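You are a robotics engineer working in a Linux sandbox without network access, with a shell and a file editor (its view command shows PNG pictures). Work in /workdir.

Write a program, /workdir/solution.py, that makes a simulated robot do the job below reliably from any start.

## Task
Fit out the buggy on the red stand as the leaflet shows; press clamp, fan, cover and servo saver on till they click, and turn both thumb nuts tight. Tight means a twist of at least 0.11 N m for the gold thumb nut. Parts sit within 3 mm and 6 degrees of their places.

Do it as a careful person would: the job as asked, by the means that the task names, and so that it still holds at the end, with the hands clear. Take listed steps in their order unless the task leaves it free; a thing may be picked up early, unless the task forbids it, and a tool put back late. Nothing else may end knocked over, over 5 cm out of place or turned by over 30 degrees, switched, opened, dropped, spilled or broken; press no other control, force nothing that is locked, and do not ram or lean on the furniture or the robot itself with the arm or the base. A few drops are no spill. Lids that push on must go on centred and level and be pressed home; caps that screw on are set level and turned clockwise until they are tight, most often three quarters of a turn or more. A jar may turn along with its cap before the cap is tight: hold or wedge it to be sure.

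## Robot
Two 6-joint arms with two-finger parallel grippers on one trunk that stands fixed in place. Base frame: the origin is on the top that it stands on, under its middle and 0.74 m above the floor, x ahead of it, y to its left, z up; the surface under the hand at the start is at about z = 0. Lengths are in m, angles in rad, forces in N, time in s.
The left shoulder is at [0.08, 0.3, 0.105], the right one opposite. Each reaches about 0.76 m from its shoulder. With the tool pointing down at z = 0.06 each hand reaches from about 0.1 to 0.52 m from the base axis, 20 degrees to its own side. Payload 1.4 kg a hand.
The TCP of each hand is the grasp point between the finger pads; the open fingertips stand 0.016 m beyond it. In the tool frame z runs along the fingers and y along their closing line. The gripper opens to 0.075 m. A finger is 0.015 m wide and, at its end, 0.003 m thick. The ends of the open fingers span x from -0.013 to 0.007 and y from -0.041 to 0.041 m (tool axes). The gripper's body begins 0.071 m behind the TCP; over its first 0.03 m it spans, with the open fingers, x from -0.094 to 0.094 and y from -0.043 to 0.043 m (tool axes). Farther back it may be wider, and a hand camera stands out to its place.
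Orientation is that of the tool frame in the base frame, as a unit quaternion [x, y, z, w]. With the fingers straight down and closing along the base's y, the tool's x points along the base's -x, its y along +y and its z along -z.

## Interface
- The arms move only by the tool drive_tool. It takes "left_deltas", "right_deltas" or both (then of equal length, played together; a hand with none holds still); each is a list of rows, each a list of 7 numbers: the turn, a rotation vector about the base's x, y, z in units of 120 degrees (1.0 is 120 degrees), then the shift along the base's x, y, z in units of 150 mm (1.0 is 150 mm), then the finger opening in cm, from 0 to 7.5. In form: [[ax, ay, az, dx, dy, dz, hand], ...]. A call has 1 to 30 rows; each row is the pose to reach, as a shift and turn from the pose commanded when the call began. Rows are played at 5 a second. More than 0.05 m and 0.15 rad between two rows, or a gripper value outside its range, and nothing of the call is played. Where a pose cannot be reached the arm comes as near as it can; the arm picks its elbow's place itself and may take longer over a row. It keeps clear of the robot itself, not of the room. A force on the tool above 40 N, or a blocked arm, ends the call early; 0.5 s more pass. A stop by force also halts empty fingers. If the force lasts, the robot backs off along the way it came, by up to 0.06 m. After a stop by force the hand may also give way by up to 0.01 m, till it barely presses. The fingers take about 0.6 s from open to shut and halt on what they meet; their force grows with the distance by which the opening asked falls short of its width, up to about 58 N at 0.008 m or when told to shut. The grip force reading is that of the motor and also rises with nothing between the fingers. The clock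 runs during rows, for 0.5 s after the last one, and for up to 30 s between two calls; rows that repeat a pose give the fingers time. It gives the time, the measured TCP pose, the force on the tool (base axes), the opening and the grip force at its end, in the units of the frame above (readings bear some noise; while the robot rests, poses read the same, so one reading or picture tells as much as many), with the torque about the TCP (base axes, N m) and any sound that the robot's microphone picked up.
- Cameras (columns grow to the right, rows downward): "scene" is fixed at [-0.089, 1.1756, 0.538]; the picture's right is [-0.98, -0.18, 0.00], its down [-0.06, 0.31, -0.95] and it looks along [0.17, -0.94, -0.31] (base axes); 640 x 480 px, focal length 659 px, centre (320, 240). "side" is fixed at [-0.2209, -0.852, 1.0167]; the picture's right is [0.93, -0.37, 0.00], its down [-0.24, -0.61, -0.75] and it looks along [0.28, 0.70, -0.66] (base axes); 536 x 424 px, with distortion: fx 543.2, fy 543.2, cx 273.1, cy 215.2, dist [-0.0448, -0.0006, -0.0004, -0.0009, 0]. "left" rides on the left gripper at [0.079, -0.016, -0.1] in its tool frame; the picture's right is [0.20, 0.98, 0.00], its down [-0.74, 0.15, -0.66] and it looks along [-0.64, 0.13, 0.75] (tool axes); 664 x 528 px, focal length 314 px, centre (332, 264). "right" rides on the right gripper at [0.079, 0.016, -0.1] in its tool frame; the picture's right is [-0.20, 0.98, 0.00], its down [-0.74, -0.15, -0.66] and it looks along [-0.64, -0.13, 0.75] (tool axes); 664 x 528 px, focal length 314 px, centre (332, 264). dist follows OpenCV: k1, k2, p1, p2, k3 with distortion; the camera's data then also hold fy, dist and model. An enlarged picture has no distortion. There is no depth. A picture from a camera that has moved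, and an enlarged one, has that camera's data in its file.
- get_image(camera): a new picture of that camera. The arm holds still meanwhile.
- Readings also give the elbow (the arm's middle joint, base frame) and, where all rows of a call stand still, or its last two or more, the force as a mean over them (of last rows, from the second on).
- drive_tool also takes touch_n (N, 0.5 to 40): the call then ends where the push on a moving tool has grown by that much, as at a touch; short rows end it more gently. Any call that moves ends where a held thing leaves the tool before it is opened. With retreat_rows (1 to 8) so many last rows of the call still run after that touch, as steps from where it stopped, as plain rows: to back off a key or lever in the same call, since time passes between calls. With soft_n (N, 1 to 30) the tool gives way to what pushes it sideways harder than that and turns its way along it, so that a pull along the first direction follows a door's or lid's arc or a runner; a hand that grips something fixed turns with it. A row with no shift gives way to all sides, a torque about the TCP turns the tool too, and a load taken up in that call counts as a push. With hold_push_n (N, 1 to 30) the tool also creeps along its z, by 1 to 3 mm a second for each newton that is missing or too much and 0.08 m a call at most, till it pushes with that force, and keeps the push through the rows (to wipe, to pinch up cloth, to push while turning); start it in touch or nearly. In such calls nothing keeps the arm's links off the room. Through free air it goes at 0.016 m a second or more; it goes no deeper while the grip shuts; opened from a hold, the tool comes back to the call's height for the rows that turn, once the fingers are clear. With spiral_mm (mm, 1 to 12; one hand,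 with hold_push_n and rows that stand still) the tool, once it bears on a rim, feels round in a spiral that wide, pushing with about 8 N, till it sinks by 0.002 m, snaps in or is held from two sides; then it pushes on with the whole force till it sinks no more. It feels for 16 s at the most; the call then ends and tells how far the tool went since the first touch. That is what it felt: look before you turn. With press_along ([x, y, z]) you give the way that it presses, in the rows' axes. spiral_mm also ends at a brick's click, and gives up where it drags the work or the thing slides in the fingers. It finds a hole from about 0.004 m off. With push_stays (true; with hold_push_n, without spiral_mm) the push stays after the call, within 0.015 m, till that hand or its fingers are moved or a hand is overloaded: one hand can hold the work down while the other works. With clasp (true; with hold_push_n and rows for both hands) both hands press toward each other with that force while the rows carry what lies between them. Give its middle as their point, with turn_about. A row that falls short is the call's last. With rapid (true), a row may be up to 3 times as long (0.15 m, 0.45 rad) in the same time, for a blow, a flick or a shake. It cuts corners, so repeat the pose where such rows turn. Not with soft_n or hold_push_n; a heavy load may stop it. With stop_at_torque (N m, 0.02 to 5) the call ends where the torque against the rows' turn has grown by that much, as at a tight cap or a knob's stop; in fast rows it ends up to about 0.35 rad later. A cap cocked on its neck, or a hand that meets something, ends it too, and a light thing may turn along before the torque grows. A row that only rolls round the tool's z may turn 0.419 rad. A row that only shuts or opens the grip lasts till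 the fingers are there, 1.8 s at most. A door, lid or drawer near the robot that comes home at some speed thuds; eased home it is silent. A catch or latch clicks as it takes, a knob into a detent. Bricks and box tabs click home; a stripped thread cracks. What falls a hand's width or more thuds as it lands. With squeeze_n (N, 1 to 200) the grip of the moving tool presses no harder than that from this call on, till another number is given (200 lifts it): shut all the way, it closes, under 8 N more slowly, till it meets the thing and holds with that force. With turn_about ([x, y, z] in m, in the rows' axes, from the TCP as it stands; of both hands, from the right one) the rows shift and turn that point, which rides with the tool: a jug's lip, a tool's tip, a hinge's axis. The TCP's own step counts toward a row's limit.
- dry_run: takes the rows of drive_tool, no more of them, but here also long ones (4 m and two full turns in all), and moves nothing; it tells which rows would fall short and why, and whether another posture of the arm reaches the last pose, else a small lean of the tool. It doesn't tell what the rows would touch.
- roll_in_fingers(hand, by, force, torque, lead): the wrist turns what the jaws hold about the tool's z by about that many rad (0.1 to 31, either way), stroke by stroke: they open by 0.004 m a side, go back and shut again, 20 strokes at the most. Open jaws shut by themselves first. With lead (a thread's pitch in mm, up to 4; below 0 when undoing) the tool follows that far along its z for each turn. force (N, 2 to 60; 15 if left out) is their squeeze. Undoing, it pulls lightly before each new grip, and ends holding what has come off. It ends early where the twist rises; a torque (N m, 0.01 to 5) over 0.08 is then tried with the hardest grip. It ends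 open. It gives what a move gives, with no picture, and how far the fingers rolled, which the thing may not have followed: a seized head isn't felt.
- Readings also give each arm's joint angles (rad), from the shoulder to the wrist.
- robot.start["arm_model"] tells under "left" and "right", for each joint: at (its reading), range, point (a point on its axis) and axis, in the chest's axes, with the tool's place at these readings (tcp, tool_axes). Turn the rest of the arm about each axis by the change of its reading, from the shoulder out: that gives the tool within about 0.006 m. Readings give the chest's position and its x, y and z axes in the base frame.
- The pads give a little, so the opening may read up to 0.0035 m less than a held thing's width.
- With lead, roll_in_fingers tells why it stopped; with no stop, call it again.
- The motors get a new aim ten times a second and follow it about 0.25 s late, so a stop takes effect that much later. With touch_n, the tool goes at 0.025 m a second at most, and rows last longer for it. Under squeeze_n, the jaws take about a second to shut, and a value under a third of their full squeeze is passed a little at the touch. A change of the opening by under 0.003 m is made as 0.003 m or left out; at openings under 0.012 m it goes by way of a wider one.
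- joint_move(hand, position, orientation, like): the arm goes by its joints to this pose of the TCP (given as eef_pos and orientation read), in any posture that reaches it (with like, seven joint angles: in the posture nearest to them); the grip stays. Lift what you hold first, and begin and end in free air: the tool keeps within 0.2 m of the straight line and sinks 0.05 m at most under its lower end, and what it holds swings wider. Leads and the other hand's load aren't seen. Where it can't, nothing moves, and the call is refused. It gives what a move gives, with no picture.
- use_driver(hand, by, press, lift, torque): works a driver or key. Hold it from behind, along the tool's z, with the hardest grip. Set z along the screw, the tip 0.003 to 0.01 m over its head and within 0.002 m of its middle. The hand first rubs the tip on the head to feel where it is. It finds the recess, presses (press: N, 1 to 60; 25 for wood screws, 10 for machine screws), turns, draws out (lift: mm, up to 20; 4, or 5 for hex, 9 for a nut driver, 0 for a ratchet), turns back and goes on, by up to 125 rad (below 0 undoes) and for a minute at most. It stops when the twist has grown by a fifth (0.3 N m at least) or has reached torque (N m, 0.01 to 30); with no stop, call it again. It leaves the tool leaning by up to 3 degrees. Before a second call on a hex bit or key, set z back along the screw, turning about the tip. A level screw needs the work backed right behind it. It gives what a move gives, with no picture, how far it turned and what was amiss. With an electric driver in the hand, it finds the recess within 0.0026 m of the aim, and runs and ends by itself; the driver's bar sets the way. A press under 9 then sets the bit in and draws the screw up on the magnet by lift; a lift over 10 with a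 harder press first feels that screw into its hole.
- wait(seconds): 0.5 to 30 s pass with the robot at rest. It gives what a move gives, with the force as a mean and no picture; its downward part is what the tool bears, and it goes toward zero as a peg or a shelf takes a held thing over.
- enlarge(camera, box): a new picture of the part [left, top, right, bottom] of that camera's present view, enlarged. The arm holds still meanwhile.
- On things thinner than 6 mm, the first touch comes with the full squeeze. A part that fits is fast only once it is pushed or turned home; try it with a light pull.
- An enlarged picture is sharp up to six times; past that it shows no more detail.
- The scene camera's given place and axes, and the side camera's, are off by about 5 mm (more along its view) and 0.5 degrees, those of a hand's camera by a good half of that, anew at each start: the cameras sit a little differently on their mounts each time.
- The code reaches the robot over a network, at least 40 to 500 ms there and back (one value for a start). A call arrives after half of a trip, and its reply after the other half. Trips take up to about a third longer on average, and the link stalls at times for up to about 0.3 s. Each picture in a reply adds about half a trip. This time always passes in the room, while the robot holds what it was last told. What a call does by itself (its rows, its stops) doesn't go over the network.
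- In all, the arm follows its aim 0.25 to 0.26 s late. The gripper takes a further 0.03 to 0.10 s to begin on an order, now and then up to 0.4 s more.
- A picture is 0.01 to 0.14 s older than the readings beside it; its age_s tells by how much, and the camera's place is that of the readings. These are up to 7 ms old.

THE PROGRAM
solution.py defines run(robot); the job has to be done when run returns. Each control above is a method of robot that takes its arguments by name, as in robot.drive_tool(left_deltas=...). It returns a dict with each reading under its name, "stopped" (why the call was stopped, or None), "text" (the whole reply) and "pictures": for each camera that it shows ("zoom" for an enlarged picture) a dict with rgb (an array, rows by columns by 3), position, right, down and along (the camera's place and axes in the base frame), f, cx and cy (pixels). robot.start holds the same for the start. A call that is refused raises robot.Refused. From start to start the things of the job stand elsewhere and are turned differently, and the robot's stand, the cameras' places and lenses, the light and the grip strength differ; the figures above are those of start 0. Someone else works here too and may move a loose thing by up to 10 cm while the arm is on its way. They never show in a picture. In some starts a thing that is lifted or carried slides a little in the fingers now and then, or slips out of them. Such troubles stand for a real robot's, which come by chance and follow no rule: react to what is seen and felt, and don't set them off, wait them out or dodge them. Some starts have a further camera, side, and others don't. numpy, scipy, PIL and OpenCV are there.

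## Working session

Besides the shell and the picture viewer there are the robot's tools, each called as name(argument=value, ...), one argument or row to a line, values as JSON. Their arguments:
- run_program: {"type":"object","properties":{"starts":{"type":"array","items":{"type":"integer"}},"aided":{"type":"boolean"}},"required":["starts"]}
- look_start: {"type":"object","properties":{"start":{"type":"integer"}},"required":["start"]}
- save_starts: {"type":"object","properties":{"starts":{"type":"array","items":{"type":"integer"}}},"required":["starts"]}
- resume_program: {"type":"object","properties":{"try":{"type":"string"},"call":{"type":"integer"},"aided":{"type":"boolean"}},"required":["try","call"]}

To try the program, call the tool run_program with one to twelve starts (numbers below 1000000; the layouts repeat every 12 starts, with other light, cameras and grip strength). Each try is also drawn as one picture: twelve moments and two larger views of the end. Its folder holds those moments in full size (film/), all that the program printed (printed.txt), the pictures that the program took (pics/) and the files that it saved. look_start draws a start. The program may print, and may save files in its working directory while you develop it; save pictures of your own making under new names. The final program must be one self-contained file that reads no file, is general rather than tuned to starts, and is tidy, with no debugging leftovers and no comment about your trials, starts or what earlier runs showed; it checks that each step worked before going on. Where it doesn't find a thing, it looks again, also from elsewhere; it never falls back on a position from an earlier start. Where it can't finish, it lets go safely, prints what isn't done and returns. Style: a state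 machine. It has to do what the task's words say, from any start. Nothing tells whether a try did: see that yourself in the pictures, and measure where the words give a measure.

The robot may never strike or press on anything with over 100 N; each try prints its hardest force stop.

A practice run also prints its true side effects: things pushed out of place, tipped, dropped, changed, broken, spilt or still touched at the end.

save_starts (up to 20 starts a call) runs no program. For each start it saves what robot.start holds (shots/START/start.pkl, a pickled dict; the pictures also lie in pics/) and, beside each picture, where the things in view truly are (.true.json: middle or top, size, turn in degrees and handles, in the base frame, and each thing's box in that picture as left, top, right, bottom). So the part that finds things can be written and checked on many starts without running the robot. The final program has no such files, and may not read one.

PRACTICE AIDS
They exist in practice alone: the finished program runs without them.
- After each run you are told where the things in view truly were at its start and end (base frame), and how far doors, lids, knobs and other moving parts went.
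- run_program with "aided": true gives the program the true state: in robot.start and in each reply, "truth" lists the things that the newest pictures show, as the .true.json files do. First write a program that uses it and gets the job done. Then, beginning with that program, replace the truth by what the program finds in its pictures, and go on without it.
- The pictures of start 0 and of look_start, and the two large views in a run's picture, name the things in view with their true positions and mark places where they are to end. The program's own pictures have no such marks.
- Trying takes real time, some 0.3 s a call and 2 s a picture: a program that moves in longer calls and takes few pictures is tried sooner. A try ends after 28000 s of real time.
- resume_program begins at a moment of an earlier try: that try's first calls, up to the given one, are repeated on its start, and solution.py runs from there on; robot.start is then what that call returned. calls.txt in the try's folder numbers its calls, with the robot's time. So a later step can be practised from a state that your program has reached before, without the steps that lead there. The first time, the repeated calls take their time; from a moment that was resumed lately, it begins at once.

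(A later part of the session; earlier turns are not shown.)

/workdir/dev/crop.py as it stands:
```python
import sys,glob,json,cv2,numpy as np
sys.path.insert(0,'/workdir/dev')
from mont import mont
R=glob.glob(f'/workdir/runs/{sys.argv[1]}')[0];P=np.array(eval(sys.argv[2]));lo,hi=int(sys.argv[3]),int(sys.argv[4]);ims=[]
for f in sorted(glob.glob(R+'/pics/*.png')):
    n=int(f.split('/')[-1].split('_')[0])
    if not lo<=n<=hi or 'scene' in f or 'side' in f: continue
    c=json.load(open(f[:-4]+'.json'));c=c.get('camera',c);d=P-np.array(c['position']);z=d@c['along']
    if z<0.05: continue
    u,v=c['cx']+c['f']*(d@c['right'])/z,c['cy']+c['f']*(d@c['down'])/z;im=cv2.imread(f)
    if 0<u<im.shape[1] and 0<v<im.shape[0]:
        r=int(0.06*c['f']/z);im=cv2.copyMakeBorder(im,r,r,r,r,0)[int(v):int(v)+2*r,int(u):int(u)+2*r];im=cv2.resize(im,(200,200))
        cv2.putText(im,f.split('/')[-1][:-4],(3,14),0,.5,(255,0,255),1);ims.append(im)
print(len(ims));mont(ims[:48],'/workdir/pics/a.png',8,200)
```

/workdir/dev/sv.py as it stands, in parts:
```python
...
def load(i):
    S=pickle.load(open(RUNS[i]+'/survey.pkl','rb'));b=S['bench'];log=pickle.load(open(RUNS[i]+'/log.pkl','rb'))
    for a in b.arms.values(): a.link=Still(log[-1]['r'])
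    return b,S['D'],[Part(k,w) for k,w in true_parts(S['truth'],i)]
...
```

```bash
cd /workdir; for f in runs/04[7-9]_*/out.txt runs/05*/out.txt; do awk -v F=$f '/MOVE pack.*seat/{p=1} p&&/home\?/{print F, prev, "|", $0; p=0} {prev=$0}' $f; done | cut -c6-220 | head -70; grep -n "def slide_in" -A45 src/s9_handling.py; grep -n "def versus" -A14 dev/devtruth.py; grep -n "def leave" -A22 src/s9_handling.py
```

```text
047_start87/out.txt 786 1500s    truth pack at [-35.0 0 55.0] yaw 0 tilt 0 | error [-0.79 0.44 -0.53] 0.11 | 786 1500s home? -0.17 0.71 [0.33 0.37] 0.11
047_start88/out.txt 1004 1902s    truth pack at [-35.9 0.37 62.0] yaw 0 tilt 4 | error [-1.67 1.6 -1.46] -1.09 | 1004 1902s home? 6.2 1.22 [-1.62 1.87] -1.09
047_start89/out.txt 795 1802s    truth pack at [-36.0 1 55.0] yaw 0 tilt 0 | error [-1.66 0.11 0.26] 0.12 | 795 1802s home? 0.34 0.16 [-1.58 1.1] 0.12
047_start90/out.txt 619 1138s    truth pack at [-35.0 1 55.0] yaw 0 tilt 0 | error [-0.82 0.12 0.39] -0 | 619 1138s home? 0.46 0.14 [0.24 1.11] -0
047_start91/out.txt 624 1156s    truth pack at [-37.0 -1 55.0] yaw 0 tilt 0 | error [-0.93 0.24 0.29] -0.06 | 624 1156s home? 0.91 1.24 [-1.95 -0.87] -0.06
047_start92/out.txt 598 1180s    truth pack at [-35.0 0 55.0] yaw 1 tilt 0 | error [-1.75 0.77 -0.15] -0.42 | 598 1180s home? -0.11 0.08 [-0.67 0.77] 0.58
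047_start93/out.txt 633 1148s    truth pack at [-36.0 0 55.0] yaw 0 tilt 0 | error [-1.03 1.02 0.15] 0.07 | 633 1148s home? 0.21 0.12 [-0.95 1.01] 0.07
047_start95/out.txt 587 1220s    truth pack at [-35.0 0 55.0] yaw 0 tilt 0 | error [-1.31 -0.71 0.26] -0.08 | 587 1220s home? 0.26 0.01 [-0.31 -0.71] -0.08
047_start96/out.txt 725 1442s    truth pack at [-37.0 1 55.0] yaw 0 tilt 0 | error [-1.27 -0.35 -0.06] 0.36 | 725 1442s home? 0.06 0.25 [-2.16 0.63] 0.36
047_start98/out.txt 772 1545s    truth pack at [-35.0 0 55.0] yaw 0 tilt 0 | error [-1.59 1.08 0.07] 0.3 | 772 1545s home? 0.15 0.15 [-0.5 1.1] 0.3
048_start101/out.txt 705 1419s    truth pack at [-36.0 0 55.0] yaw 0 tilt 0 | error [-2.02 -0.85 0.55] -0.13 | 705 1419s home? 1.44 1.77 [-2.14 -1.01] -0.13
048_start102/out.txt 660 1366s    truth pack at [-35.0 1 55.0] yaw 0 tilt 0 | error [-1.52 -0.34 -0.37] 0.13 | 660 1366s home? -0.04 0.66 [-0.42 0.6] 0.13
048_start103/out.txt 636 1417s    truth pack at [-36.0 0 55.0] yaw 0 tilt 0 | error [-1.06 -0.32 -0.25] -0.28 | 636 1417s home? -0.14 0.22 [-1.06 -0.3] -0.28
048_start104/out.txt 645 1405s    truth pack at [-35.9 0.37 55.0] yaw 0 tilt 0 | error [-1.2 0.52 -0.28] -0.02 | 645 1405s home? -0.04 0.47 [-0.97 0.85] -0.02
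048_start105/out.txt 639 1418s    truth pack at [-36.0 0 55.0] yaw 0 tilt 0 | error [-1.63 0.63 -0.37] 0.05 | 639 1418s home? -0.01 0.73 [-1.54 0.56] 0.05
048_start108/out.txt 744 1649s    truth pack at [-37.0 0 55.0] yaw 0 tilt 0 | error [-0.79 0.58 -0.11] 0.48 | 744 1649s home? 0.05 0.32 [-1.69 0.55] 0.48
048_start109/out.txt 659 1489s    truth pack at [-35.0 0 55.0] yaw 0 tilt 0 | error [-1.24 -0.4 -0.11] 0.06 | 659 1489s home? -0.04 0.12 [-0.13 -0.38] 0.06
048_start110/out.txt 771 1607s    truth pack at [-35.0 1 55.0] yaw 0 tilt 0 | error [-1.3 -0.17 -0.34] 0.02 | 771 1607s home? -0.21 0.27 [-0.21 0.8] 0.02
048_start99/out.txt 768 1580s    truth pack at [-38.0 0 55.0] yaw 0 tilt 0 | error [-0.88 0.53 -0.22] -0.17 | 768 1580s home? 0.15 0.75 [-2.76 0.46] -0.17
050_start111/out.txt 924 1914s    truth pack at [-35.0 0 55.0] yaw 0 tilt 0 | error [-1.44 0.53 -0.69] 0.21 | 924 1914s home? -0.2 0.98 [-0.33 0.44] 0.21
050_start112/out.txt 747 1408s    truth pack at [-35.0 0 55.0] yaw 0 tilt 0 | error [-1.61 -0.45 -0.51] 0.1 | 747 1408s home? -0.39 0.24 [-0.57 -0.43] 0.1
050_start113/out.txt 645 1305s    truth pack at [-35.0 0 55.0] yaw 0 tilt 0 | error [-1.39 -0.47 0.52] -0.03 | 645 1305s home? 1.16 1.26 [-0.28 -0.58] -0.03
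050_start114/out.txt 661 1286s    truth pack at [-36.0 0 55.0] yaw 0 tilt 0 | error [-0.98 0.66 -0.18] 0.24 | 661 1286s home? -0.05 0.25 [-0.89 0.63] 0.24
050_start115/out.txt 659 1281s    truth pack at [-37.0 0 55.0] yaw 0 tilt 0 | error [-1.12 -0.67 0.1] -0.03 | 659 1281s home? 0.5 0.81 [-2.15 -0.74] -0.03
050_start116/out.txt 625 1273s    truth pack at [-34.9 0.39 55.0] yaw 0 tilt 0 | error [-1.89 0.35 -0.23] -0.12 | 625 1273s home? -0.05 0.36 [-0.64 0.7] -0.12
050_start117/out.txt 658 1310s    truth pack at [-37.0 0 55.0] yaw 0 tilt 0 | error [-0.99 0.33 -0.64] 0.23 | 658 1310s home? -0.06 1.14 [-1.9 0.22] 0.23
050_start118/out.txt 620 1219s    truth pack at [-36.0 1 55.0] yaw 0 tilt 0 | error [-1.6 -0.23 -0.2] 0.32 | 620 1219s home? -0.01 0.37 [-1.49 0.74] 0.32
050_start119/out.txt 642 1242s    truth pack at [-35.0 0 55.0] yaw 0 tilt 0 | error [-0.74 -0.45 -0.07] 0.08 | 642 1242s home? -0.04 0.05 [0.25 -0.46] 0.08
050_start120/out.txt 630 1306s    truth pack at [-35.0 0 55.0] yaw 0 tilt 0 | error [-1.11 1.03 -0.01] 0.17 | 630 1306s home? 0.08 0.18 [-0.03 1.02] 0.17
050_start121/out.txt 553 1140s    truth pack at [-36.0 0 55.0] yaw 0 tilt 0 | error [-1.56 -0.28 -0.31] 0.04 | 553 1140s home? 0 0.62 [-1.54 -0.23] 0.04
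050_start122/out.txt 709 1424s    truth pack at [-35.0 0 55.0] yaw 0 tilt 0 | error [-1.13 0.58 -0.44] 0.13 | 709 1424s home? 0.06 0.99 [-0.05 0.49] 0.13
054_start135/out.txt 743 1741s    truth pack at [-35.0 0 55.0] yaw 0 tilt 0 | error [-0.85 0 -0.47] 0.16 | 743 1741s home? 0.08 1.09 [0.23 -0.1] 0.16
054_start136/out.txt 882 1832s    truth pack at [-35.0 0 55.0] yaw 0 tilt 0 | error [-1.21 -0.61 0.26] 0.05 | 882 1832s home? 0.58 0.65 [-0.21 -0.67] 0.05
054_start137/out.txt 633 1556s    truth pack at [-37.0 -1 55.0] yaw 0 tilt 0 | error [-0.85 0.43 0.2] -0.46 | 633 1556s home? 0.55 0.72 [-1.91 -0.63] -0.46
054_start138/out.txt 657 1523s    truth pack at [-36.0 1 55.0] yaw 0 tilt 0 | error [-0.88 0.03 -0.12] -0.03 | 657 1523s home? 0.03 0.31 [-0.8 1] -0.03
054_start139/out.txt 681 1581s    truth pack at [-36.0 0 55.0] yaw 0 tilt 0 | error [-1.76 -0.44 0.09] -0.28 | 681 1581s home? 0.35 0.51 [-1.8 -0.48] -0.28
054_start140/out.txt 620 1509s    truth pack at [-35.0 0 55.0] yaw 0 tilt 0 | error [-1.47 0.74 -0.29] 0.15 | 620 1509s home? -0.03 0.52 [-0.38 0.69] 0.15
054_start141/out.txt 624 1443s    truth pack at [-37.0 0 55.0] yaw 0 tilt 0 | error [-0.77 0.7 0] -0.11 | 624 1443s home? 0.06 0.12 [-1.67 0.69] -0.11
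054_start142/out.txt 576 1464s    truth pack at [-37.0 1 55.0] yaw 0 tilt 0 | error [-1.12 0.02 0.07] -0.01 | 576 1464s home? 0.16 0.17 [-2.02 1] -0.01
054_start143/out.txt 610 1424s    truth pack at [-36.0 -1 55.0] yaw 0 tilt 0 | error [-0.92 0.64 -0.55] -0.11 | 610 1424s home? -0.28 0.55 [-0.9 -0.32] -0.11
054_start144/out.txt 692 1584s    truth pack at [-35.0 1 55.0] yaw 0 tilt 0 | error [-1.67 0.18 0.16] 0.03 | 692 1584s home? 0.21 0.09 [-0.6 1.19] 0.03
054_start146/out.txt 825 1864s    truth pack at [-35.0 1 55.0] yaw 0 tilt 0 | error [-1.89 -0.32 -0.19] 0.04 | 825 1864s home? -0.15 0.07 [-0.79 0.68] 0.04
327:    def slide_in(self, seat):
328-        """Sets the part on the rim of its tray, dips one corner into it, slides that home and brings the rest down."""
329-        kind = self.arm.load.kind
330-        way = np.r_[np.sign(inv(seat)[:2, :3] @ self.arm.tool()[:3, 0] + 0.01 * np.array([1, -1])) * (kind.corner != 0), 0]
331-        low = np.r_[kind.corner, 0] * way
332-        onward, push = seat[:3, :3] @ way, 1.8 + 0.4 * kind.weight
333-        start = shifted(seat, Z * kind.rim - onward * (0.0024 + 0.0002 * kind.weight))
334-        rim = self.land(start)
335-        note('rim', *self.off(seat))  # DEV
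336-        angles = 0.0015 / np.clip(np.abs(kind.corner), 0.0143, 0.0344) * np.sign(low[:2])
337-        dip = pose(turn([-angles[1], angles[0], 0]))
338-        self.carry([shifted(start, Z * rim) @ dip], 0.003, -Z * 3, low)
339-        note('dip', *self.off(seat))  # DEV
340-        home = shifted(seat, onward * 0.0007 + Z * rim)
341-        self.carry([shifted(home, Z * kind.rim) @ dip], 0.001, onward * push - Z * 2, low)
342-        note('slid', *self.off(seat))  # DEV
343-        self.carry([shifted(home, Z * (kind.rim - 0.002)), home], 0.002, onward * push - Z * 4)
344-        note('level', *self.off(seat))  # DEV
345-        self.carry([shifted(seat, Z * rim)], 0.001, -Z * 4)
346-        note('down', *self.off(seat))  # DEV
347-        return kind.button is not None or (self.where - seat)[2, 3] - rim < 0.4 * kind.rim
348-
349-    def press(self, clicks):
350-        """Pushes the part straight down, harder and harder; tells whether it has clicked."""
351-        where, button, link = self.where, self.arm.load.kind.button, self.arm.link
352-        for force in range(9, 50, 6):
353-            if link.clicks > clicks or self.arm.reading('force')[2] > 28:
354-                break
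355-            self.carry([where] * 2, 0.001, -Z * force, button * (1, 1, 0))
356-            note('press', force, *self.off(where))  # DEV
357-        self.carry([where] * 2, 0.001)
358-        return link.clicks > clicks
359-
360-    def comes_off(self):
361-        """Tries the part with a pull that is too light to lift the buggy."""
362-        where = self.where
363-        self.carry([shifted(where, Z * 0.007)], 0.002)
364-        note('pull', *self.off(where))  # DEV
365-        if (self.where - where)[2, 3] > 0.0025:
366-            return True
367-        self.carry([where], 0.002)
368-        return False
369-
370-    # Tightening
371-
372-    def tighten(self, arc):
144:    def leave(self, gap, way):
145-        """Opens the fingers and draws the hand back."""
146-        arm = self.arm
147-        arm.load = None
148-        arm.glide([arm.tool()])
149-        arm.set_grip(gap)
150-        tool = arm.tool()
151-        arm.glide([shifted(tool, offset) for offset in way], 0.008)
152-
153-    def back_off(self):
154-        """Draws the hand, and what it holds, into free air."""
155-        arm, space = self.arm, self.bench.space(self.arm)
156-        if space.all(arm.q[None])[0] < 0.008:
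157-            tool, load = arm.tool(), apply(arm.held, skin(arm.load.kind)) if arm.load else finger_cloud(arm.gap, FINGER_EDGES)
158-            way = way_out(space, tool, arm.gap, load)[1] or [unit(Z - tool[:3, 2]) * 0.03]
159-            arm.glide([shifted(tool, offset) for offset in way], 0.006)
160-
161-    def let_go(self, gap):
162-        self.arm.load = None
163-        self.arm.set_grip(max(self.arm.gap, gap))
164-        self.back_off()
165-
166-    def land(self, where, beyond=0.004):grep: dev/devtruth.py: No such file or directory
```

```bash
cd /workdir; grep -rn "def versus" -A16 src/*.py dev/*.py | cut -c1-220; for f in runs/05*/out.txt; do grep -h "truth pack" $f | grep -v "55.0\]" | head -2; done | cut -c1-140 | head -40; grep -n "def fit_placed" -A18 src/s8_sighting.py
```

```text
src/devtruth.py:7:def versus(part,where):
src/devtruth.py-8-    """believed middle minus true middle, in the chassis' frame"""
src/devtruth.py-9-    L=devlog.LINK
src/devtruth.py-10-    if not L or not getattr(L,'truth',None): return
src/devtruth.py-11-    m=apply(where,np.array(MID[part.kind])*MM);O=inv(L.chassis)
src/devtruth.py-12-    c=[(apply(O,t['centre']),t) for t in L.truth if kind_of(t) is part.kind]
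src/devtruth.py-13-    if c:
src/devtruth.py-14-        p,t=min(c,key=lambda x:norm(x[0]-m));yaw=t['yaw']+(0 if part.kind is MOTOR else 90)-yaw_of(L.chassis)/DEG
src/devtruth.py-15-        note('   truth',part.kind.name,'at',p*1000,'yaw',wrap(yaw,360.),'tilt',t.get('tilt'),'| error',(m-p)*1000,wrap(yaw_of(where)/DEG-yaw,360/part.kind.turns))
src/devtruth.py-16-def nut_truth(arc):
src/devtruth.py-17-    L=devlog.LINK
src/devtruth.py-18-    if not L or not getattr(L,'truth',None): return ''
src/devtruth.py-19-    c=[(apply(inv(L.chassis),t['centre']),t) for t in L.truth if kind_of(t) is NUT]
src/devtruth.py-20-    if not c: return ''
src/devtruth.py-21-    p,t=min(c,key=lambda x:norm(x[0]-arc[0][:3,3]));return f"truth {(p*1000).round()} yaw {t['yaw']} tilt {t.get('tilt')}"
src/devtruth.py-22-def judge(part,score,fit):
src/devtruth.py-23-    """a candidate against all the truth seen so far"""
867 1867s    truth pack at [1 -194.0 12.0] yaw 139.0 tilt 0 | error [1.43 -0.12 -0.66] 0.27
894 1891s    truth pack at [-151.0 15.0 12.0] yaw 140.0 tilt 0 | error [0.59 -1.54 0.02] -0.35
693 1359s    truth pack at [-54.0 -234.0 12.0] yaw -43.0 tilt 0 | error [-1.62 1.56 -0.72] 0.33
715 1380s    truth pack at [0 -235.0 12.0] yaw -80.0 tilt 0 | error [-0.24 0.72 -0.54] 0.04
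611 1275s    truth pack at [-130.0 -136.0 12.0] yaw 91.0 tilt 0 | error [0.8 -1.09 0.47] 0.14
629 1292s    truth pack at [-34.0 1 69.0] yaw 0 tilt 2 | error [-1.11 -0.69 0.4] 0.18
598 1221s    truth pack at [-112.0 -180.0 12.0] yaw 79.0 tilt 0 | error [-0.19 -0.14 -0.21] 0.18
629 1253s    truth pack at [-100.0 -234.0 12.0] yaw 80.0 tilt 0 | error [-1.06 -0.72 0.58] -0.16
627 1253s    truth pack at [-116.0 -208.0 12.0] yaw 91.0 tilt 0 | error [-0.19 -1.44 0.42] 0.39
643 1269s    truth pack at [-36.0 1 69.0] yaw 0 tilt 3 | error [-0.25 -0.27 0.47] 0.33
570 1217s    truth pack at [23.5 -188.6 12.0] yaw 21.0 tilt 0 | error [-4.5 -0.21 -0.37] -1.04
593 1244s    truth pack at [-225.7 -10.9 12.0] yaw 61.0 tilt 0 | error [-1.1 1.55 0.1] -0.71
587 1224s    truth pack at [-138.0 -54.0 12.0] yaw -169.0 tilt 0 | error [2 0.59 -0.54] 0.61
604 1259s    truth pack at [-159.0 -50.0 12.0] yaw -168.0 tilt 0 | error [0.55 1.61 -0.51] -0.04
565 1167s    truth pack at [-84.0 -204.0 12.0] yaw 75.0 tilt 0 | error [-0.93 -0.19 -1.17] 0.39
591 1193s    truth pack at [-174.0 66.0 12.0] yaw 60.0 tilt 0 | error [-1.14 -1.67 -0.57] 0.23
612 1219s    truth pack at [-153.0 -182.0 12.0] yaw 57.0 tilt 0 | error [1.33 -1.29 -1.29] -0.21
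626 1231s    truth pack at [-35.0 -1 68.0] yaw 0 tilt 1 | error [-1.24 -0.4 0.55] 0.4
569 1247s    truth pack at [-134.0 -129.0 12.0] yaw -120.0 tilt 0 | error [0.51 1.88 -1.04] -0.1
595 1278s    truth pack at [-226.0 -159.0 12.0] yaw 80.0 tilt 0 | error [-0.83 -1.38 0.13] -0.2
517 1108s    truth pack at [-146.0 -103.0 12.0] yaw 111.0 tilt 0 | error [0.82 -1.99 -0.51] -0.21
536 1129s    truth pack at [-36.0 2 69.0] yaw 0 tilt 3 | error [-1.31 -1.09 0.49] 0.2
673 1390s    truth pack at [132.0 -48.0 12.0] yaw 98.0 tilt 0 | error [0.43 -2.17 0.82] -0.17
692 1410s    truth pack at [-37.0 0 68.0] yaw 0 tilt 1 | error [-0.99 1.16 0.26] -0.18
693 1678s    truth pack at [-17.0 -204.0 12.0] yaw 140.0 tilt 0 | error [1.17 -1.27 -1.44] 0.05
718 1710s    truth pack at [-202.0 42.0 12.0] yaw 80.0 tilt 0 | error [0.69 -1.84 0] -0.05
852 1807s    truth pack at [-36.0 -233.0 12.0] yaw -20.0 tilt 0 | error [-1.28 0.04 -0.72] -0.3
865 1820s    truth pack at [-38.0 -1 70.0] yaw 0 tilt 1 | error [-1.45 -0.4 0.31] 0.35
600 1519s    truth pack at [-132.0 -136.0 12.0] yaw 91.0 tilt 0 | error [0.94 -0.81 0.16] -0.11
620 1541s    truth pack at [-36.0 1 68.0] yaw 0 tilt 2 | error [-1.22 -0.59 0.61] -0
599 1447s    truth pack at [-112.0 -180.0 12.0] yaw 79.0 tilt 0 | error [0.65 -2.15 -0.25] -0.04
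627 1489s    truth pack at [-100.0 -234.0 12.0] yaw -80.0 tilt 0 | error [-0.33 0.71 -0.06] 0.01
650 1540s    truth pack at [-116.0 -208.0 12.0] yaw 91.0 tilt 0 | error [0.16 -0.99 -0.34] 0.37
666 1564s    truth pack at [-38.0 0 68.0] yaw 0 tilt 3 | error [-1.45 -0.08 0.3] 0.11
568 1440s    truth pack at [20.0 -189.0 12.0] yaw 19.0 tilt 0 | error [-1.03 -0.26 -0.81] 0.57
593 1479s    truth pack at [-200.0 18.0 12.0] yaw 120.0 tilt 0 | error [0.14 -2.97 0.17] -0.18
552 1356s    truth pack at [-138.0 -54.0 12.0] yaw -169.0 tilt 0 | error [0.62 0.85 -0.57] 0.62
577 1387s    truth pack at [-175.0 66.0 12.0] yaw 60.0 tilt 0 | error [-0.92 -1.68 -0.4] -0.23
526 1395s    truth pack at [-84.0 -204.0 12.0] yaw 75.0 tilt 0 | error [-0.38 0.41 -0.8] 0.27
548 1425s    truth pack at [-174.0 67.0 12.0] yaw 60.0 tilt 0 | error [-0.71 -1.45 0.39] 0.12
197:def fit_placed(bench, sight, part, seat):
198-    """Fits a part that has been let go on its seat. It may also lie on the rim, with one side or with all."""
199-    kind, fits = part.kind, []
200-    rises = [pose(turn(np.cross(side, Z) * kind.rim / (2 * side @ side)), Z * kind.rim / 2) for side in sides(kind)]
201-    for off in [np.eye(4), pose(p=Z * (kind.drop if kind is NUT else kind.rim))] + rises:
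202-        part.where = seat @ off
203-        fits.append(fit_part(bench, sight, part, [0.002] * 3 + [0.02, 0.02, 0.06], 0.03 * bool(fits), True))
204-        if fits[0].score > 0.93:
205-            break
206-    fit = max(fits, key=lambda fit: fit.score + 0.03 * (fit is fits[0]))
207-    part.where = sight.camera @ fit.where
208-    return fit
209-
210-
211-def sides(kind):
212-    """The middles of those sides of a part that can get caught on a rim."""
213-    axes = {MOTOR: [X], PACK: [Y], STRAP: [Y], SAVER: [], NUT: []}.get(kind, [X, Y])
214-    return [sign * axis * (kind.shape.high - kind.shape.low) / 2 for axis in axes for sign in (-1, 1)]
215-
```

```bash
cd /workdir; grep -n "MID" src/devtruth.py | head -3; python - <<'E'
import json,glob
for f in glob.glob('/workdir/shots/0/pics/*.true.json')[:4]:
    d=json.load(open(f))
    for t in (d if isinstance(d,list) else d.get('things',d.get('truth',[]))):
        if 'pack' in t['name'] or 'strap' in t['name']: print(t)
E
python dev/crop.py 055_start151 "(0.284,0.295,0.05)" 1 880
```

```text
5:MID={MOTOR:(4.6,0,18),CLAMP:(0,0,17),CONTROLLER:(0,0,11.5),FAN:(0,0,5.5),RECEIVER:(0,0,8),COVER:(0,0,9.5),SERVO:(0,0,21),SAVER:(0,8.5,6),PACK:(0,0,12),STRAP:(0,0,7),NUT:(0,0,6)}
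11:    m=apply(where,np.array(MID[part.kind])*MM);O=inv(L.chassis)
{'name': 'long stick pack', 'centre': [0.136, -0.084, 0.012], 'size': [0.135, 0.047, 0.024], 'yaw': 150.0, 'tilt': 0, 'foot_top_z': [0.0, 0.024], 'box': [264, 289, 323, 313]}
{'name': 'blue battery strap', 'centre': [0.185, -0.185, 0.007], 'size': [0.178, 0.02, 0.014], 'yaw': -3.0, 'tilt': 0, 'foot_top_z': [0.0, 0.014], 'box': [293, 315, 368, 340]}
{'name': 'long stick pack', 'centre': [0.136, -0.084, 0.012], 'size': [0.135, 0.047, 0.024], 'yaw': 150.0, 'tilt': 0, 'foot_top_z': [0.0, 0.024], 'box': [308, 278, 351, 306]}
{'name': 'blue battery strap', 'centre': [0.185, -0.185, 0.007], 'size': [0.178, 0.02, 0.014], 'yaw': -3.0, 'tilt': 0, 'foot_top_z': [0.0, 0.014], 'box': [306, 271, 346, 282]}
{'name': 'long stick pack', 'centre': [0.136, -0.084, 0.012], 'size': [0.135, 0.047, 0.024], 'yaw': 150.0, 'tilt': 0, 'foot_top_z': [0.0, 0.024]}
{'name': 'blue battery strap', 'centre': [0.185, -0.185, 0.007], 'size': [0.178, 0.02, 0.014], 'yaw': -3.0, 'tilt': 0, 'foot_top_z': [0.0, 0.014]}
{'name': 'long stick pack', 'centre': [0.136, -0.084, 0.012], 'size': [0.135, 0.047, 0.024], 'yaw': 150.0, 'tilt': 0, 'foot_top_z': [0.0, 0.024]}
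{'name': 'blue battery strap', 'centre': [0.185, -0.185, 0.007], 'size': [0.178, 0.02, 0.014], 'yaw': -3.0, 'tilt': 0, 'foot_top_z': [0.0, 0.014]}
79
```

View /workdir/pics/a.png

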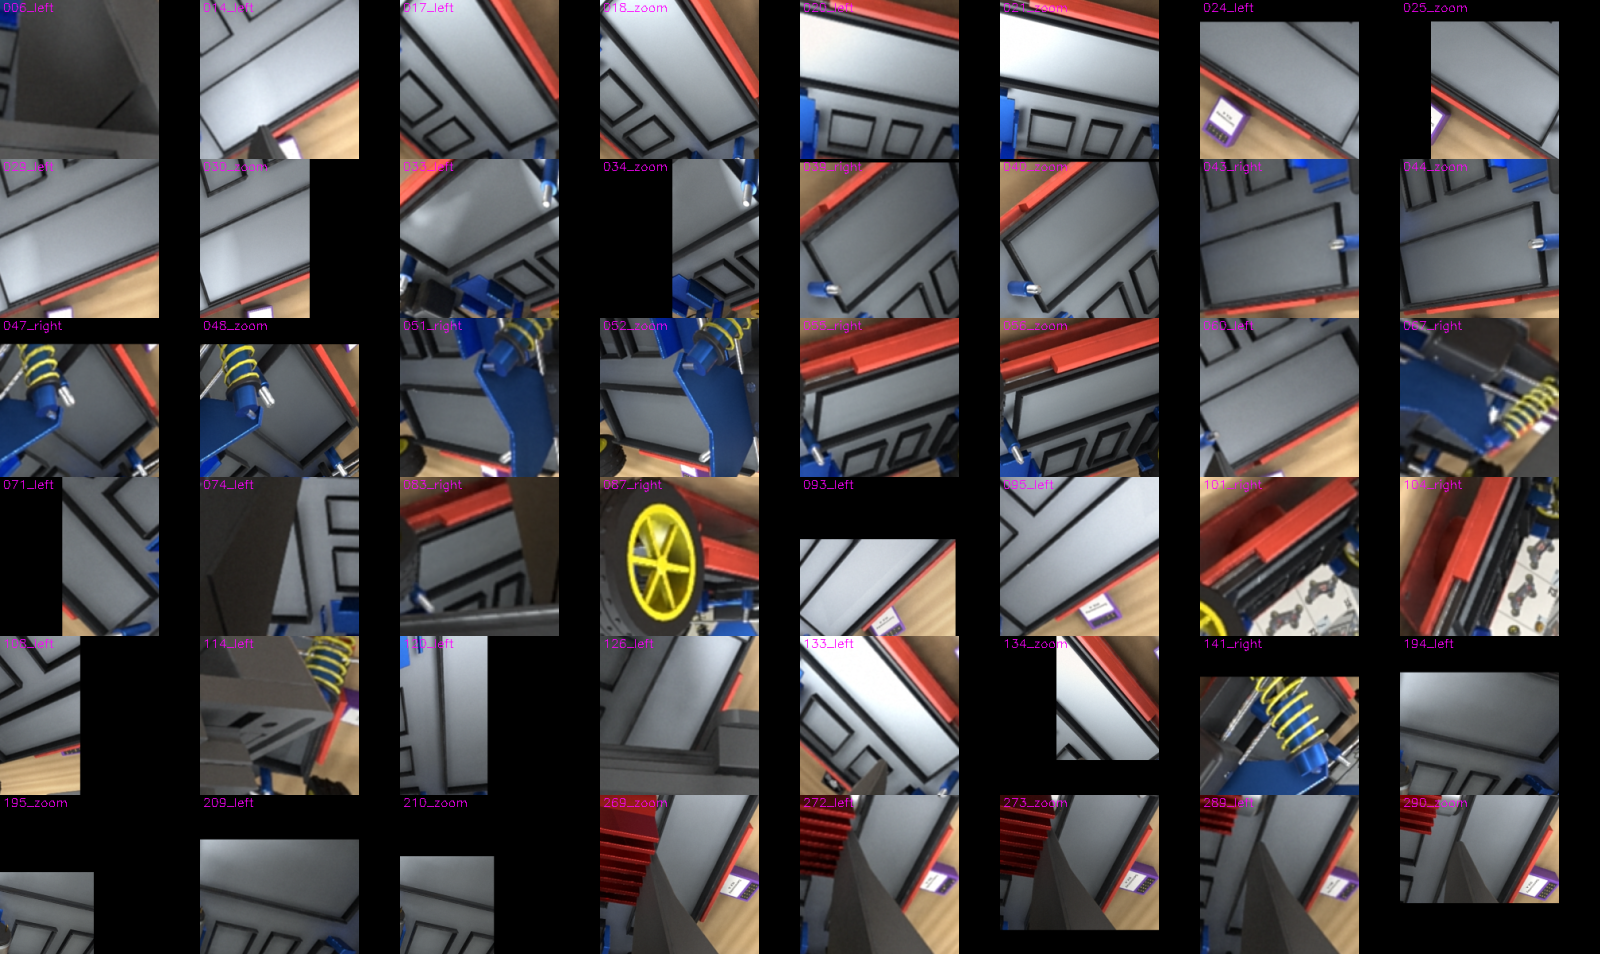

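```bash
cd /workdir; sed -n 1,196p src/s8_sighting.py
```

```text
from s7_grasps import *  # DEV
import devlog  # DEV

# ----------------------------------------------------------------------------------------------------------------------
# Sightings: of the fingers, of the buggy, and of parts whose place is roughly known
# ----------------------------------------------------------------------------------------------------------------------
FAR_HALF = [166, 0, 498, 264]
TABLE_SPREAD = [0.006, 0.006, 0.001, 0.006, 0.006, 0.1]


def zoom_on(arm, points, most=4.0):
    return box_round(apply(inv(arm.tool() @ arm.mount), points), 1.3, most)


def fit_mount(sight):
    """Finds how the camera sits on the hand from where the fingers show."""
    arm, shape, guess = sight.arm, sight.hand[0], inv(camera_mount(sight.arm.hand))
    starts = [best_shift(sight.views[0], shape, shifted(guess, Z * depth * MM), reach=20) for depth in range(-9, 10, 3)]
    fits = [Fit(sight.views, shape, guess, [0.004] * 3 + [0.006] * 3, (), (12, 6, 3, 3), start=where)
            for where, _ in sorted(starts, key=lambda start: -start[1])[:3]]
    fit = max(fits, key=lambda fit: fit.score)
    note('mount', arm.hand, fit.score, step_of(inv(guess) @ fit.where) * 1000)  # DEV
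    arm.mount = inv(fit.where)
    sight.camera = arm.tool(sight.q) @ arm.mount
    return fit.score


def likely_poses(view, guess, others):
    """The poses of the buggy that suit a picture best, of those within a wide search round a guess."""
    axis = unit(apply(guess, BUGGY.middle))
    shifts = [best_shift(view, BUGGY, pose(turn(axis * k * 2.5 * DEG)) @ guess, others, 60) for k in range(-4, 5)]
    return [where for where, _ in sorted(shifts, key=lambda shift: -shift[1])[:3]]


def buggy_fit(sight, guess, prior, others, start):
    finest = max(view.f for view in sight.views)
    return Fit(sight.views, BUGGY, guess, prior, others, (0.025 * finest, 0.014 * finest, 6, 3.5), start)


def fit_buggy(bench, sight):
    """Fits the buggy in a sight and lets the arm learn from it; gives the world's pose as the arm believed it, or None."""
    arm, view, guess = sight.arm, sight.views[0], inv(sight.camera) @ bench.buggy
    others = sight.seen([part.thing for part in bench.parts if part is not arm.load])
    others += [(arm.load.kind.shape, inv(arm.mount) @ arm.held)] if arm.load else []
    starts = [guess]
    if len(arm.fixes) < 3:
        starts = likely_poses(view, guess, others)
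    elif len(arm.fixes) < 8:
        starts = [best_shift(view, BUGGY, guess, others, 24)[0], guess]
    for start in starts:
        fit = buggy_fit(sight, guess, arm.doubt(sight) * 9, others, start)
        note('buggy', arm.hand, fit.score, fit.points, step_of(sight.camera @ fit.where @ inv(bench.buggy)) * 1000); show(fit, 'b')  # DEV
        as_believed = fit.points > 400 and np.less(apart(guess, fit.where), (0.003, 0.015)).all()
        if fit.score > (0.42 if as_believed else 0.6) and fit.points > 80:
            world = fit.where @ inv(bench.buggy)
            arm.learn(sight.q, world, fit.information)
            sight.camera = inv(world)
            return arm.tool(sight.q) @ arm.mount @ world
    return None


def follow_buggy(bench, arm):
    """Looks from above how the buggy sits on its stand; tells whether it could be made out."""
    for q in free_views(bench, arm, [Z * 0.05], [0.24, 0.28], [65, 80], 0.05, 3):
        bench.travel(arm, q, OPEN)
        sight = arm.look([None, FAR_HALF])
        guess, others = inv(sight.camera) @ bench.buggy, sight.seen([part.thing for part in bench.parts])
        turned = guess @ flat(0, 0, 0, np.radians([0, -15, 15]))
        starts = [start for near in turned for start in likely_poses(sight.views[0], near, others)]
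        for _ in range(4):
            fits = [buggy_fit(sight, start, [0.02, 0.02, 0.01, 0.1, 0.1, 0.2], others, start) for start in starts]
            fit = max(fits, key=lambda fit: fit.score)
            starts = [fit.where, *fit.where @ pose(turn(0.04 * np.array([X, -X, Y, -Y])))]
            note('follow', fit.score, step_of(sight.camera @ fit.where) * 1000)  # DEV
        if fit.score > 0.45:
            if np.greater(apart(guess, fit.where), (0.003, 0.015)).any():
                bench.shift_buggy(sight.camera @ fit.where)
            return True
    return False


def free_views(bench, arm, targets, distances, elevations, margin, count):
    """Some postures, drawn by chance, in which the arm's camera faces one of the targets and the arm has room."""
    azimuths = np.arange(12) * 30 * DEG + bench.random.random()
    cameras = cameras_facing(np.zeros(3), distances, np.radians(elevations), azimuths)
    cameras = shifted(bench.random.choice(cameras, 4000), bench.random.choice(targets, 4000))
    q, reach = arm.solve(cameras @ inv(arm.mount))
    q, space, found = q[reach > 0.06], bench.planned_space(arm, None), []
    for first in range(0, len(q), 100):
        if len(found) < count:
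            found += list(q[first:first + 100][space.all(q[first:first + 100]) > margin])
    return found[:count]


def calibrate(bench, arm, fixes):
    """Shows the arm the buggy from several sides, till it knows where its hand truly is; yields the sights."""
    for _ in range(3 * fixes):
        if len(arm.fixes) >= fixes:
            return
        if len(arm.fixes) < 2:
            views = free_views(bench, arm, [Z * 0.05], [0.3, 0.33], [50, 65, 80], 0.05, 30)
        else:
            targets = bench.random.uniform((-0.06, -0.1, 0.05), (0.06, 0.1, 0.05), (30, 3))
            views = free_views(bench, arm, targets, [0.2, 0.24, 0.3], [35, 45, 55, 70, 85], 0.035, 30)
        if views:
            known = np.array([q for q, *_ in arm.fixes] or [arm.q])
            sign = 1 if arm.fixes else -1
            bench.travel(arm, max(views, key=lambda q: sign * norm(known - q).min()), OPEN)
            sight = arm.look([None, FAR_HALF])
            if not arm.fixes:
                fit_mount(sight)
            if fit_buggy(bench, sight) is not None:
                yield sight
    raise Trouble(f'the {arm.hand} camera does not make out the buggy')


def fit_part(bench, sight, part, spread, search=0.0, shaded=False):
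    """Fits a part near its believed pose; the spread is in the world's axes, the search an angle in the picture."""
    view, shape, guess = sight.views[-1], part.kind.shape, inv(sight.camera) @ part.where
    others = sight.seen([thing for thing in bench.things(part) if thing[0].exact])
    middle, fits, shaded = pose(part.where[:3, :3].T, shape.middle), [], shaded or part.kind is NUT

    def fitted(start, near=guess):
        return Fit([view], shape, near, covariance_in(middle, spread), others, (view.f * 0.015, 8, 5), start, shaded)

    for yaw in (0, -6, 6, -12, 12) if search and part.kind is not NUT else (0,):
        start = guess @ middle @ flat(0, 0, 0, yaw * DEG) @ inv(middle)
        fits.append(fitted(best_shift(view, shape, start, others, view.f * search)[0] if search else start))
        if fits[-1].score > 0.8:
            break
    fit = max(fits, key=lambda fit: fit.score)
    if search and part.kind in (STRAP, PACK):
        slides = np.arange(0.007, 0.03 if fit.score > 0.85 else 0.075, 0.007)
        fits += [fitted(start, start) for start in fit.where @ flat(0, np.r_[slides, -slides])]
        fit = max(fits, key=lambda other: other.score + 0.01 * (other is fit))
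    note('part', part.kind.name, fit.score, fit.points, (sight.camera @ fit.where - part.where)[:3, 3] * 1000, turn_of((sight.camera @ fit.where @ inv(part.where))[:3, :3]) / DEG); show(fit, 'p')  # DEV
    return fit


def fit_lying(bench, sight, part):
    """Fits a part that is about to be taken. The strap is so long that one of its ends may have come to lie on something."""
    fits, where = [fit_part(bench, sight, part, TABLE_SPREAD, 0.05)], part.where
    if part.kind is STRAP and part.middle[2] < 0.04 and fits[0].score < 0.9:
        for slope in np.radians([-9, -4.5, 4.5, 9]):
            part.where = resting(STRAP, where) @ pose(rot(0, slope), Z * STRAP.shape.high[1] * abs(slope))
            fits.append(fit_part(bench, sight, part, [0.006, 0.006, 0.002, 0.015, 0.015, 0.1], 0.05))
    part.where = where
    return max(fits, key=lambda fit: fit.score + 0.07 * (fit is fits[0]))


def upper_face(bench, sight, part, lines):
    """The log brightness along some level lines, given from the middle of a part, as far as they show clearly and whole."""
    view, points = sight.views[-1], apply(inv(sight.camera), part.middle + lines)
    others = sight.seen([thing for thing in bench.things(part) if thing[0].exact])
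    pixels, depths = view.project(points), cast(others, unit(points.reshape(-1, 3)))[0].reshape(points.shape[:2])
    shown = ((depths > norm(points)) & view.inside(pixels, 2)).all(1) & (unit(sight.camera[:3, 3] - part.middle)[2] > 0.45)
    return np.log(view.sample(pixels).sum(-1) + 30)[shown]


def shows_collar(bench, sight, part):
    """Whether the upper face of a nut shows the collar that belongs underneath; None where too little of it is in view."""
    spokes = rot(2, np.arange(24) * 15 * DEG)[:, None, :, 0] * np.arange(4.6, 8.3, 0.25)[:, None] * MM
    brightness = upper_face(bench, sight, part, spokes + Z * 0.0052)
    if len(brightness) < 12:
        return None
    bends = np.abs(brightness[:, 4:] + brightness[:, :-4] - 2 * brightness[:, 2:-2]).max(1)
    note('collar', np.percentile(bends, [25, 50, 75]))  # DEV
    return bool(np.percentile(bends, 70) > 0.2)


def shows_struts(bench, sight, part):
    """Whether the upper face of a fan is darker in the middle than in its corners, as when the bright hub is underneath."""
    spokes = rot(2, yaw_of(part.where) + (np.arange(4) + 0.5) * np.pi / 2)[:, None, :, 0] * np.array([[2], [16]]) * MM
    brightness = upper_face(bench, sight, part, spokes + Z * 0.0055)
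    if len(brightness) < 2:
        return None
    contrast = np.median(brightness[:, 0]) - np.median(brightness[:, 1])
    note('hub', contrast); devlog.CONTRAST = contrast  # DEV
    return None if 0 < contrast < 0.35 else bool(contrast <= 0)


def turn_round(bench, sight, part, fit):
    """Checks a fitted part against the pose in which it looks the most alike; tells whether it had to be given that one."""
    kind, where, middle = part.kind, part.where, pose(p=part.kind.shape.middle)
    if kind in (NUT, FAN) and abs(where[2, 2]) > 0.9 and fit.score > 0.5:
        if (shows_collar if kind is NUT else shows_struts)(bench, sight, part) == (where[2, 2] > 0):
            part.where = where @ middle @ pose(rot(0, np.pi)) @ inv(middle)
    elif kind in (MOTOR, CONTROLLER, RECEIVER, SERVO, PACK) and fit.points > 100:
        part.where = where @ middle @ flat(0, 0, 0, np.pi / kind.turns) @ inv(middle)
        other = fit_part(bench, sight, part, TABLE_SPREAD, 0.03)
        better = other.score > fit.score + 0.08 and other.points > 0.7 * fit.points
        part.where = resting(kind, sight.camera @ other.where) if better else where
    part.where is where or note('turned round', kind.name, fit.score)  # DEV
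    return part.where is not where
```

```bash
cd /workdir; grep -n "^class \|^def \|    def " src/s4_vision.py; grep -n "class Sight" -A32 src/s6_arm.py; grep -n "def look" -A22 src/s6_arm.py; cat runs/055_start151/pics/877_zoom.json
```

```text
6:def features(rgb):
17:class Lens:
18:    def __init__(self, f, centre, size):
21:    def project(self, points):
24:    def rays(self, pixels):
27:    def inside(self, pixels, margin=0):
30:    def pick(self, image, pixels, outside=0):
35:    def cover(self, things, spheres=()):
51:class View(Lens):
54:    def __init__(self, picture):
63:    def sample(self, pixels):
84:def colour_bit(name):
90:class Record(Lens):
96:    def __init__(self, view, camera, screened):
101:        def like_wood(warmth, leeway, tint):
119:    def at(self, pixels):
122:    def detail(self, points):
126:    def shows(self, points):
130:class Pattern:
133:    def __init__(self, shape, rest, turns=1):
144:    def scores(self, places, records, count=None):
162:    def likely(self, points, records):
176:    def best(self, points, records, count):
201:class Tally:
207:    def __init__(self, count):
210:    def add(self, which, detail, colours, wanted, weights, ring):
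217:    def scores(self):
221:class Outline:
224:    def __init__(self, view, shape, where, others=(), count=500):
261:    def candidates(self, reach, step, shaded):
286:    def slopes(self, where):
293:    def offsets(self, where):
297:class Fit:
300:    def __init__(self, views, shape, guess, spread, others=(), reaches=(10, 5, 3), start=None, shaded=False):
319:    def refine(self, found, narrow, guess, prior):
341:def best_shift(view, shape, where, others=(), reach=40):
61:class Sight:
62-    """Pictures taken from one posture, and where the camera then stood."""
63-
64-    def __init__(self, arm, views, q):
65-        self.arm, self.views, self.q, self.gap = arm, views, q, arm.gap
66-        self.camera = arm.tool(q) @ arm.mount
67-
68-    @property
69-    def tool(self):
70-        return self.camera @ inv(self.arm.mount)
71-
72-    @property
73-    def hand(self):
74-        return hand_shape(round(self.gap / MM)), inv(self.arm.mount)
75-
76-    def seen(self, things):
77-        """(shape, pose) pairs as the camera has them, and the hand."""
78-        return [(shape, inv(self.camera) @ where) for shape, where in things] + [self.hand]
79-
80-
81-class Arm:
82-    def __init__(self, link, hand):
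83-        self.link, self.hand = link, hand
84-        self.stated_mount = inv(forward(hand, self.q)) @ camera_of(link.state['pictures'][hand])
85-        self.commanded, self.grip, self.load, self.held = self.q, OPEN, None, None
86-        self.sag, self.push = np.zeros(6), np.zeros(6)
87-        self.unlearn()
88-        self.take_heart()
89-
90-    def unlearn(self):
91-        self.origin, self.errors, self.mount = np.eye(4), np.zeros(len(ERROR_SPREAD)), camera_mount(self.hand)
92-        self.covariance, self.fixes = np.diag(ERROR_SPREAD ** 2), []
93-
267:    def look(self, boxes=(None,)):
268-        pictures = [self.picture(box) for box in boxes]
269-        q = inverse(self.hand, camera_of(pictures[0]) @ inv(self.stated_mount))[0]
270-        return Sight(self, [View(picture) for picture in pictures], q)
271-
272-
273-LENS = np.array([332, 264, 313.8])
274-
275-
276-def box_round(points, least=2.0, most=5.0):
277-    """The box of a hand camera's picture that shows points given in the camera's frame, enlarged within bounds."""
278-    pixels = points[:, :2] / np.maximum(points[:, 2:], 0.02) * LENS[2] + LENS[:2]
279-    low, high = pixels.min(0), pixels.max(0)
280-    half = LENS[:2] / np.clip((2 * LENS[:2] / (high - low + 1)).min(), least, most)
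281-    middle = np.clip((low + high) / 2, half, 2 * LENS[:2] - half)
282-    return [*(middle - half), *(middle + half)]
283-
284-
285-def cameras_facing(target, distances, elevations, azimuths, pixel=(332, 115)):
286-    """Camera poses, in every spin, that show the target at a given pixel."""
287-    distance, elevation, azimuth, spin = [
288-        a.ravel() for a in np.meshgrid(distances, elevations, azimuths, np.arange(24) * 15 * DEG)]
289-    ray = unit(np.r_[pixel - LENS[:2], LENS[2]])
{"position": [0.3004, 0.2251, 0.2207], "right": [-0.9794, -0.1706, 0.1073], "down": [-0.0714, 0.7919, 0.6064], "along": [-0.1885, 0.5864, -0.7878], "f": 407.8, "cx": 311.3, "cy": 343.2, "age_s": 0.034}
```

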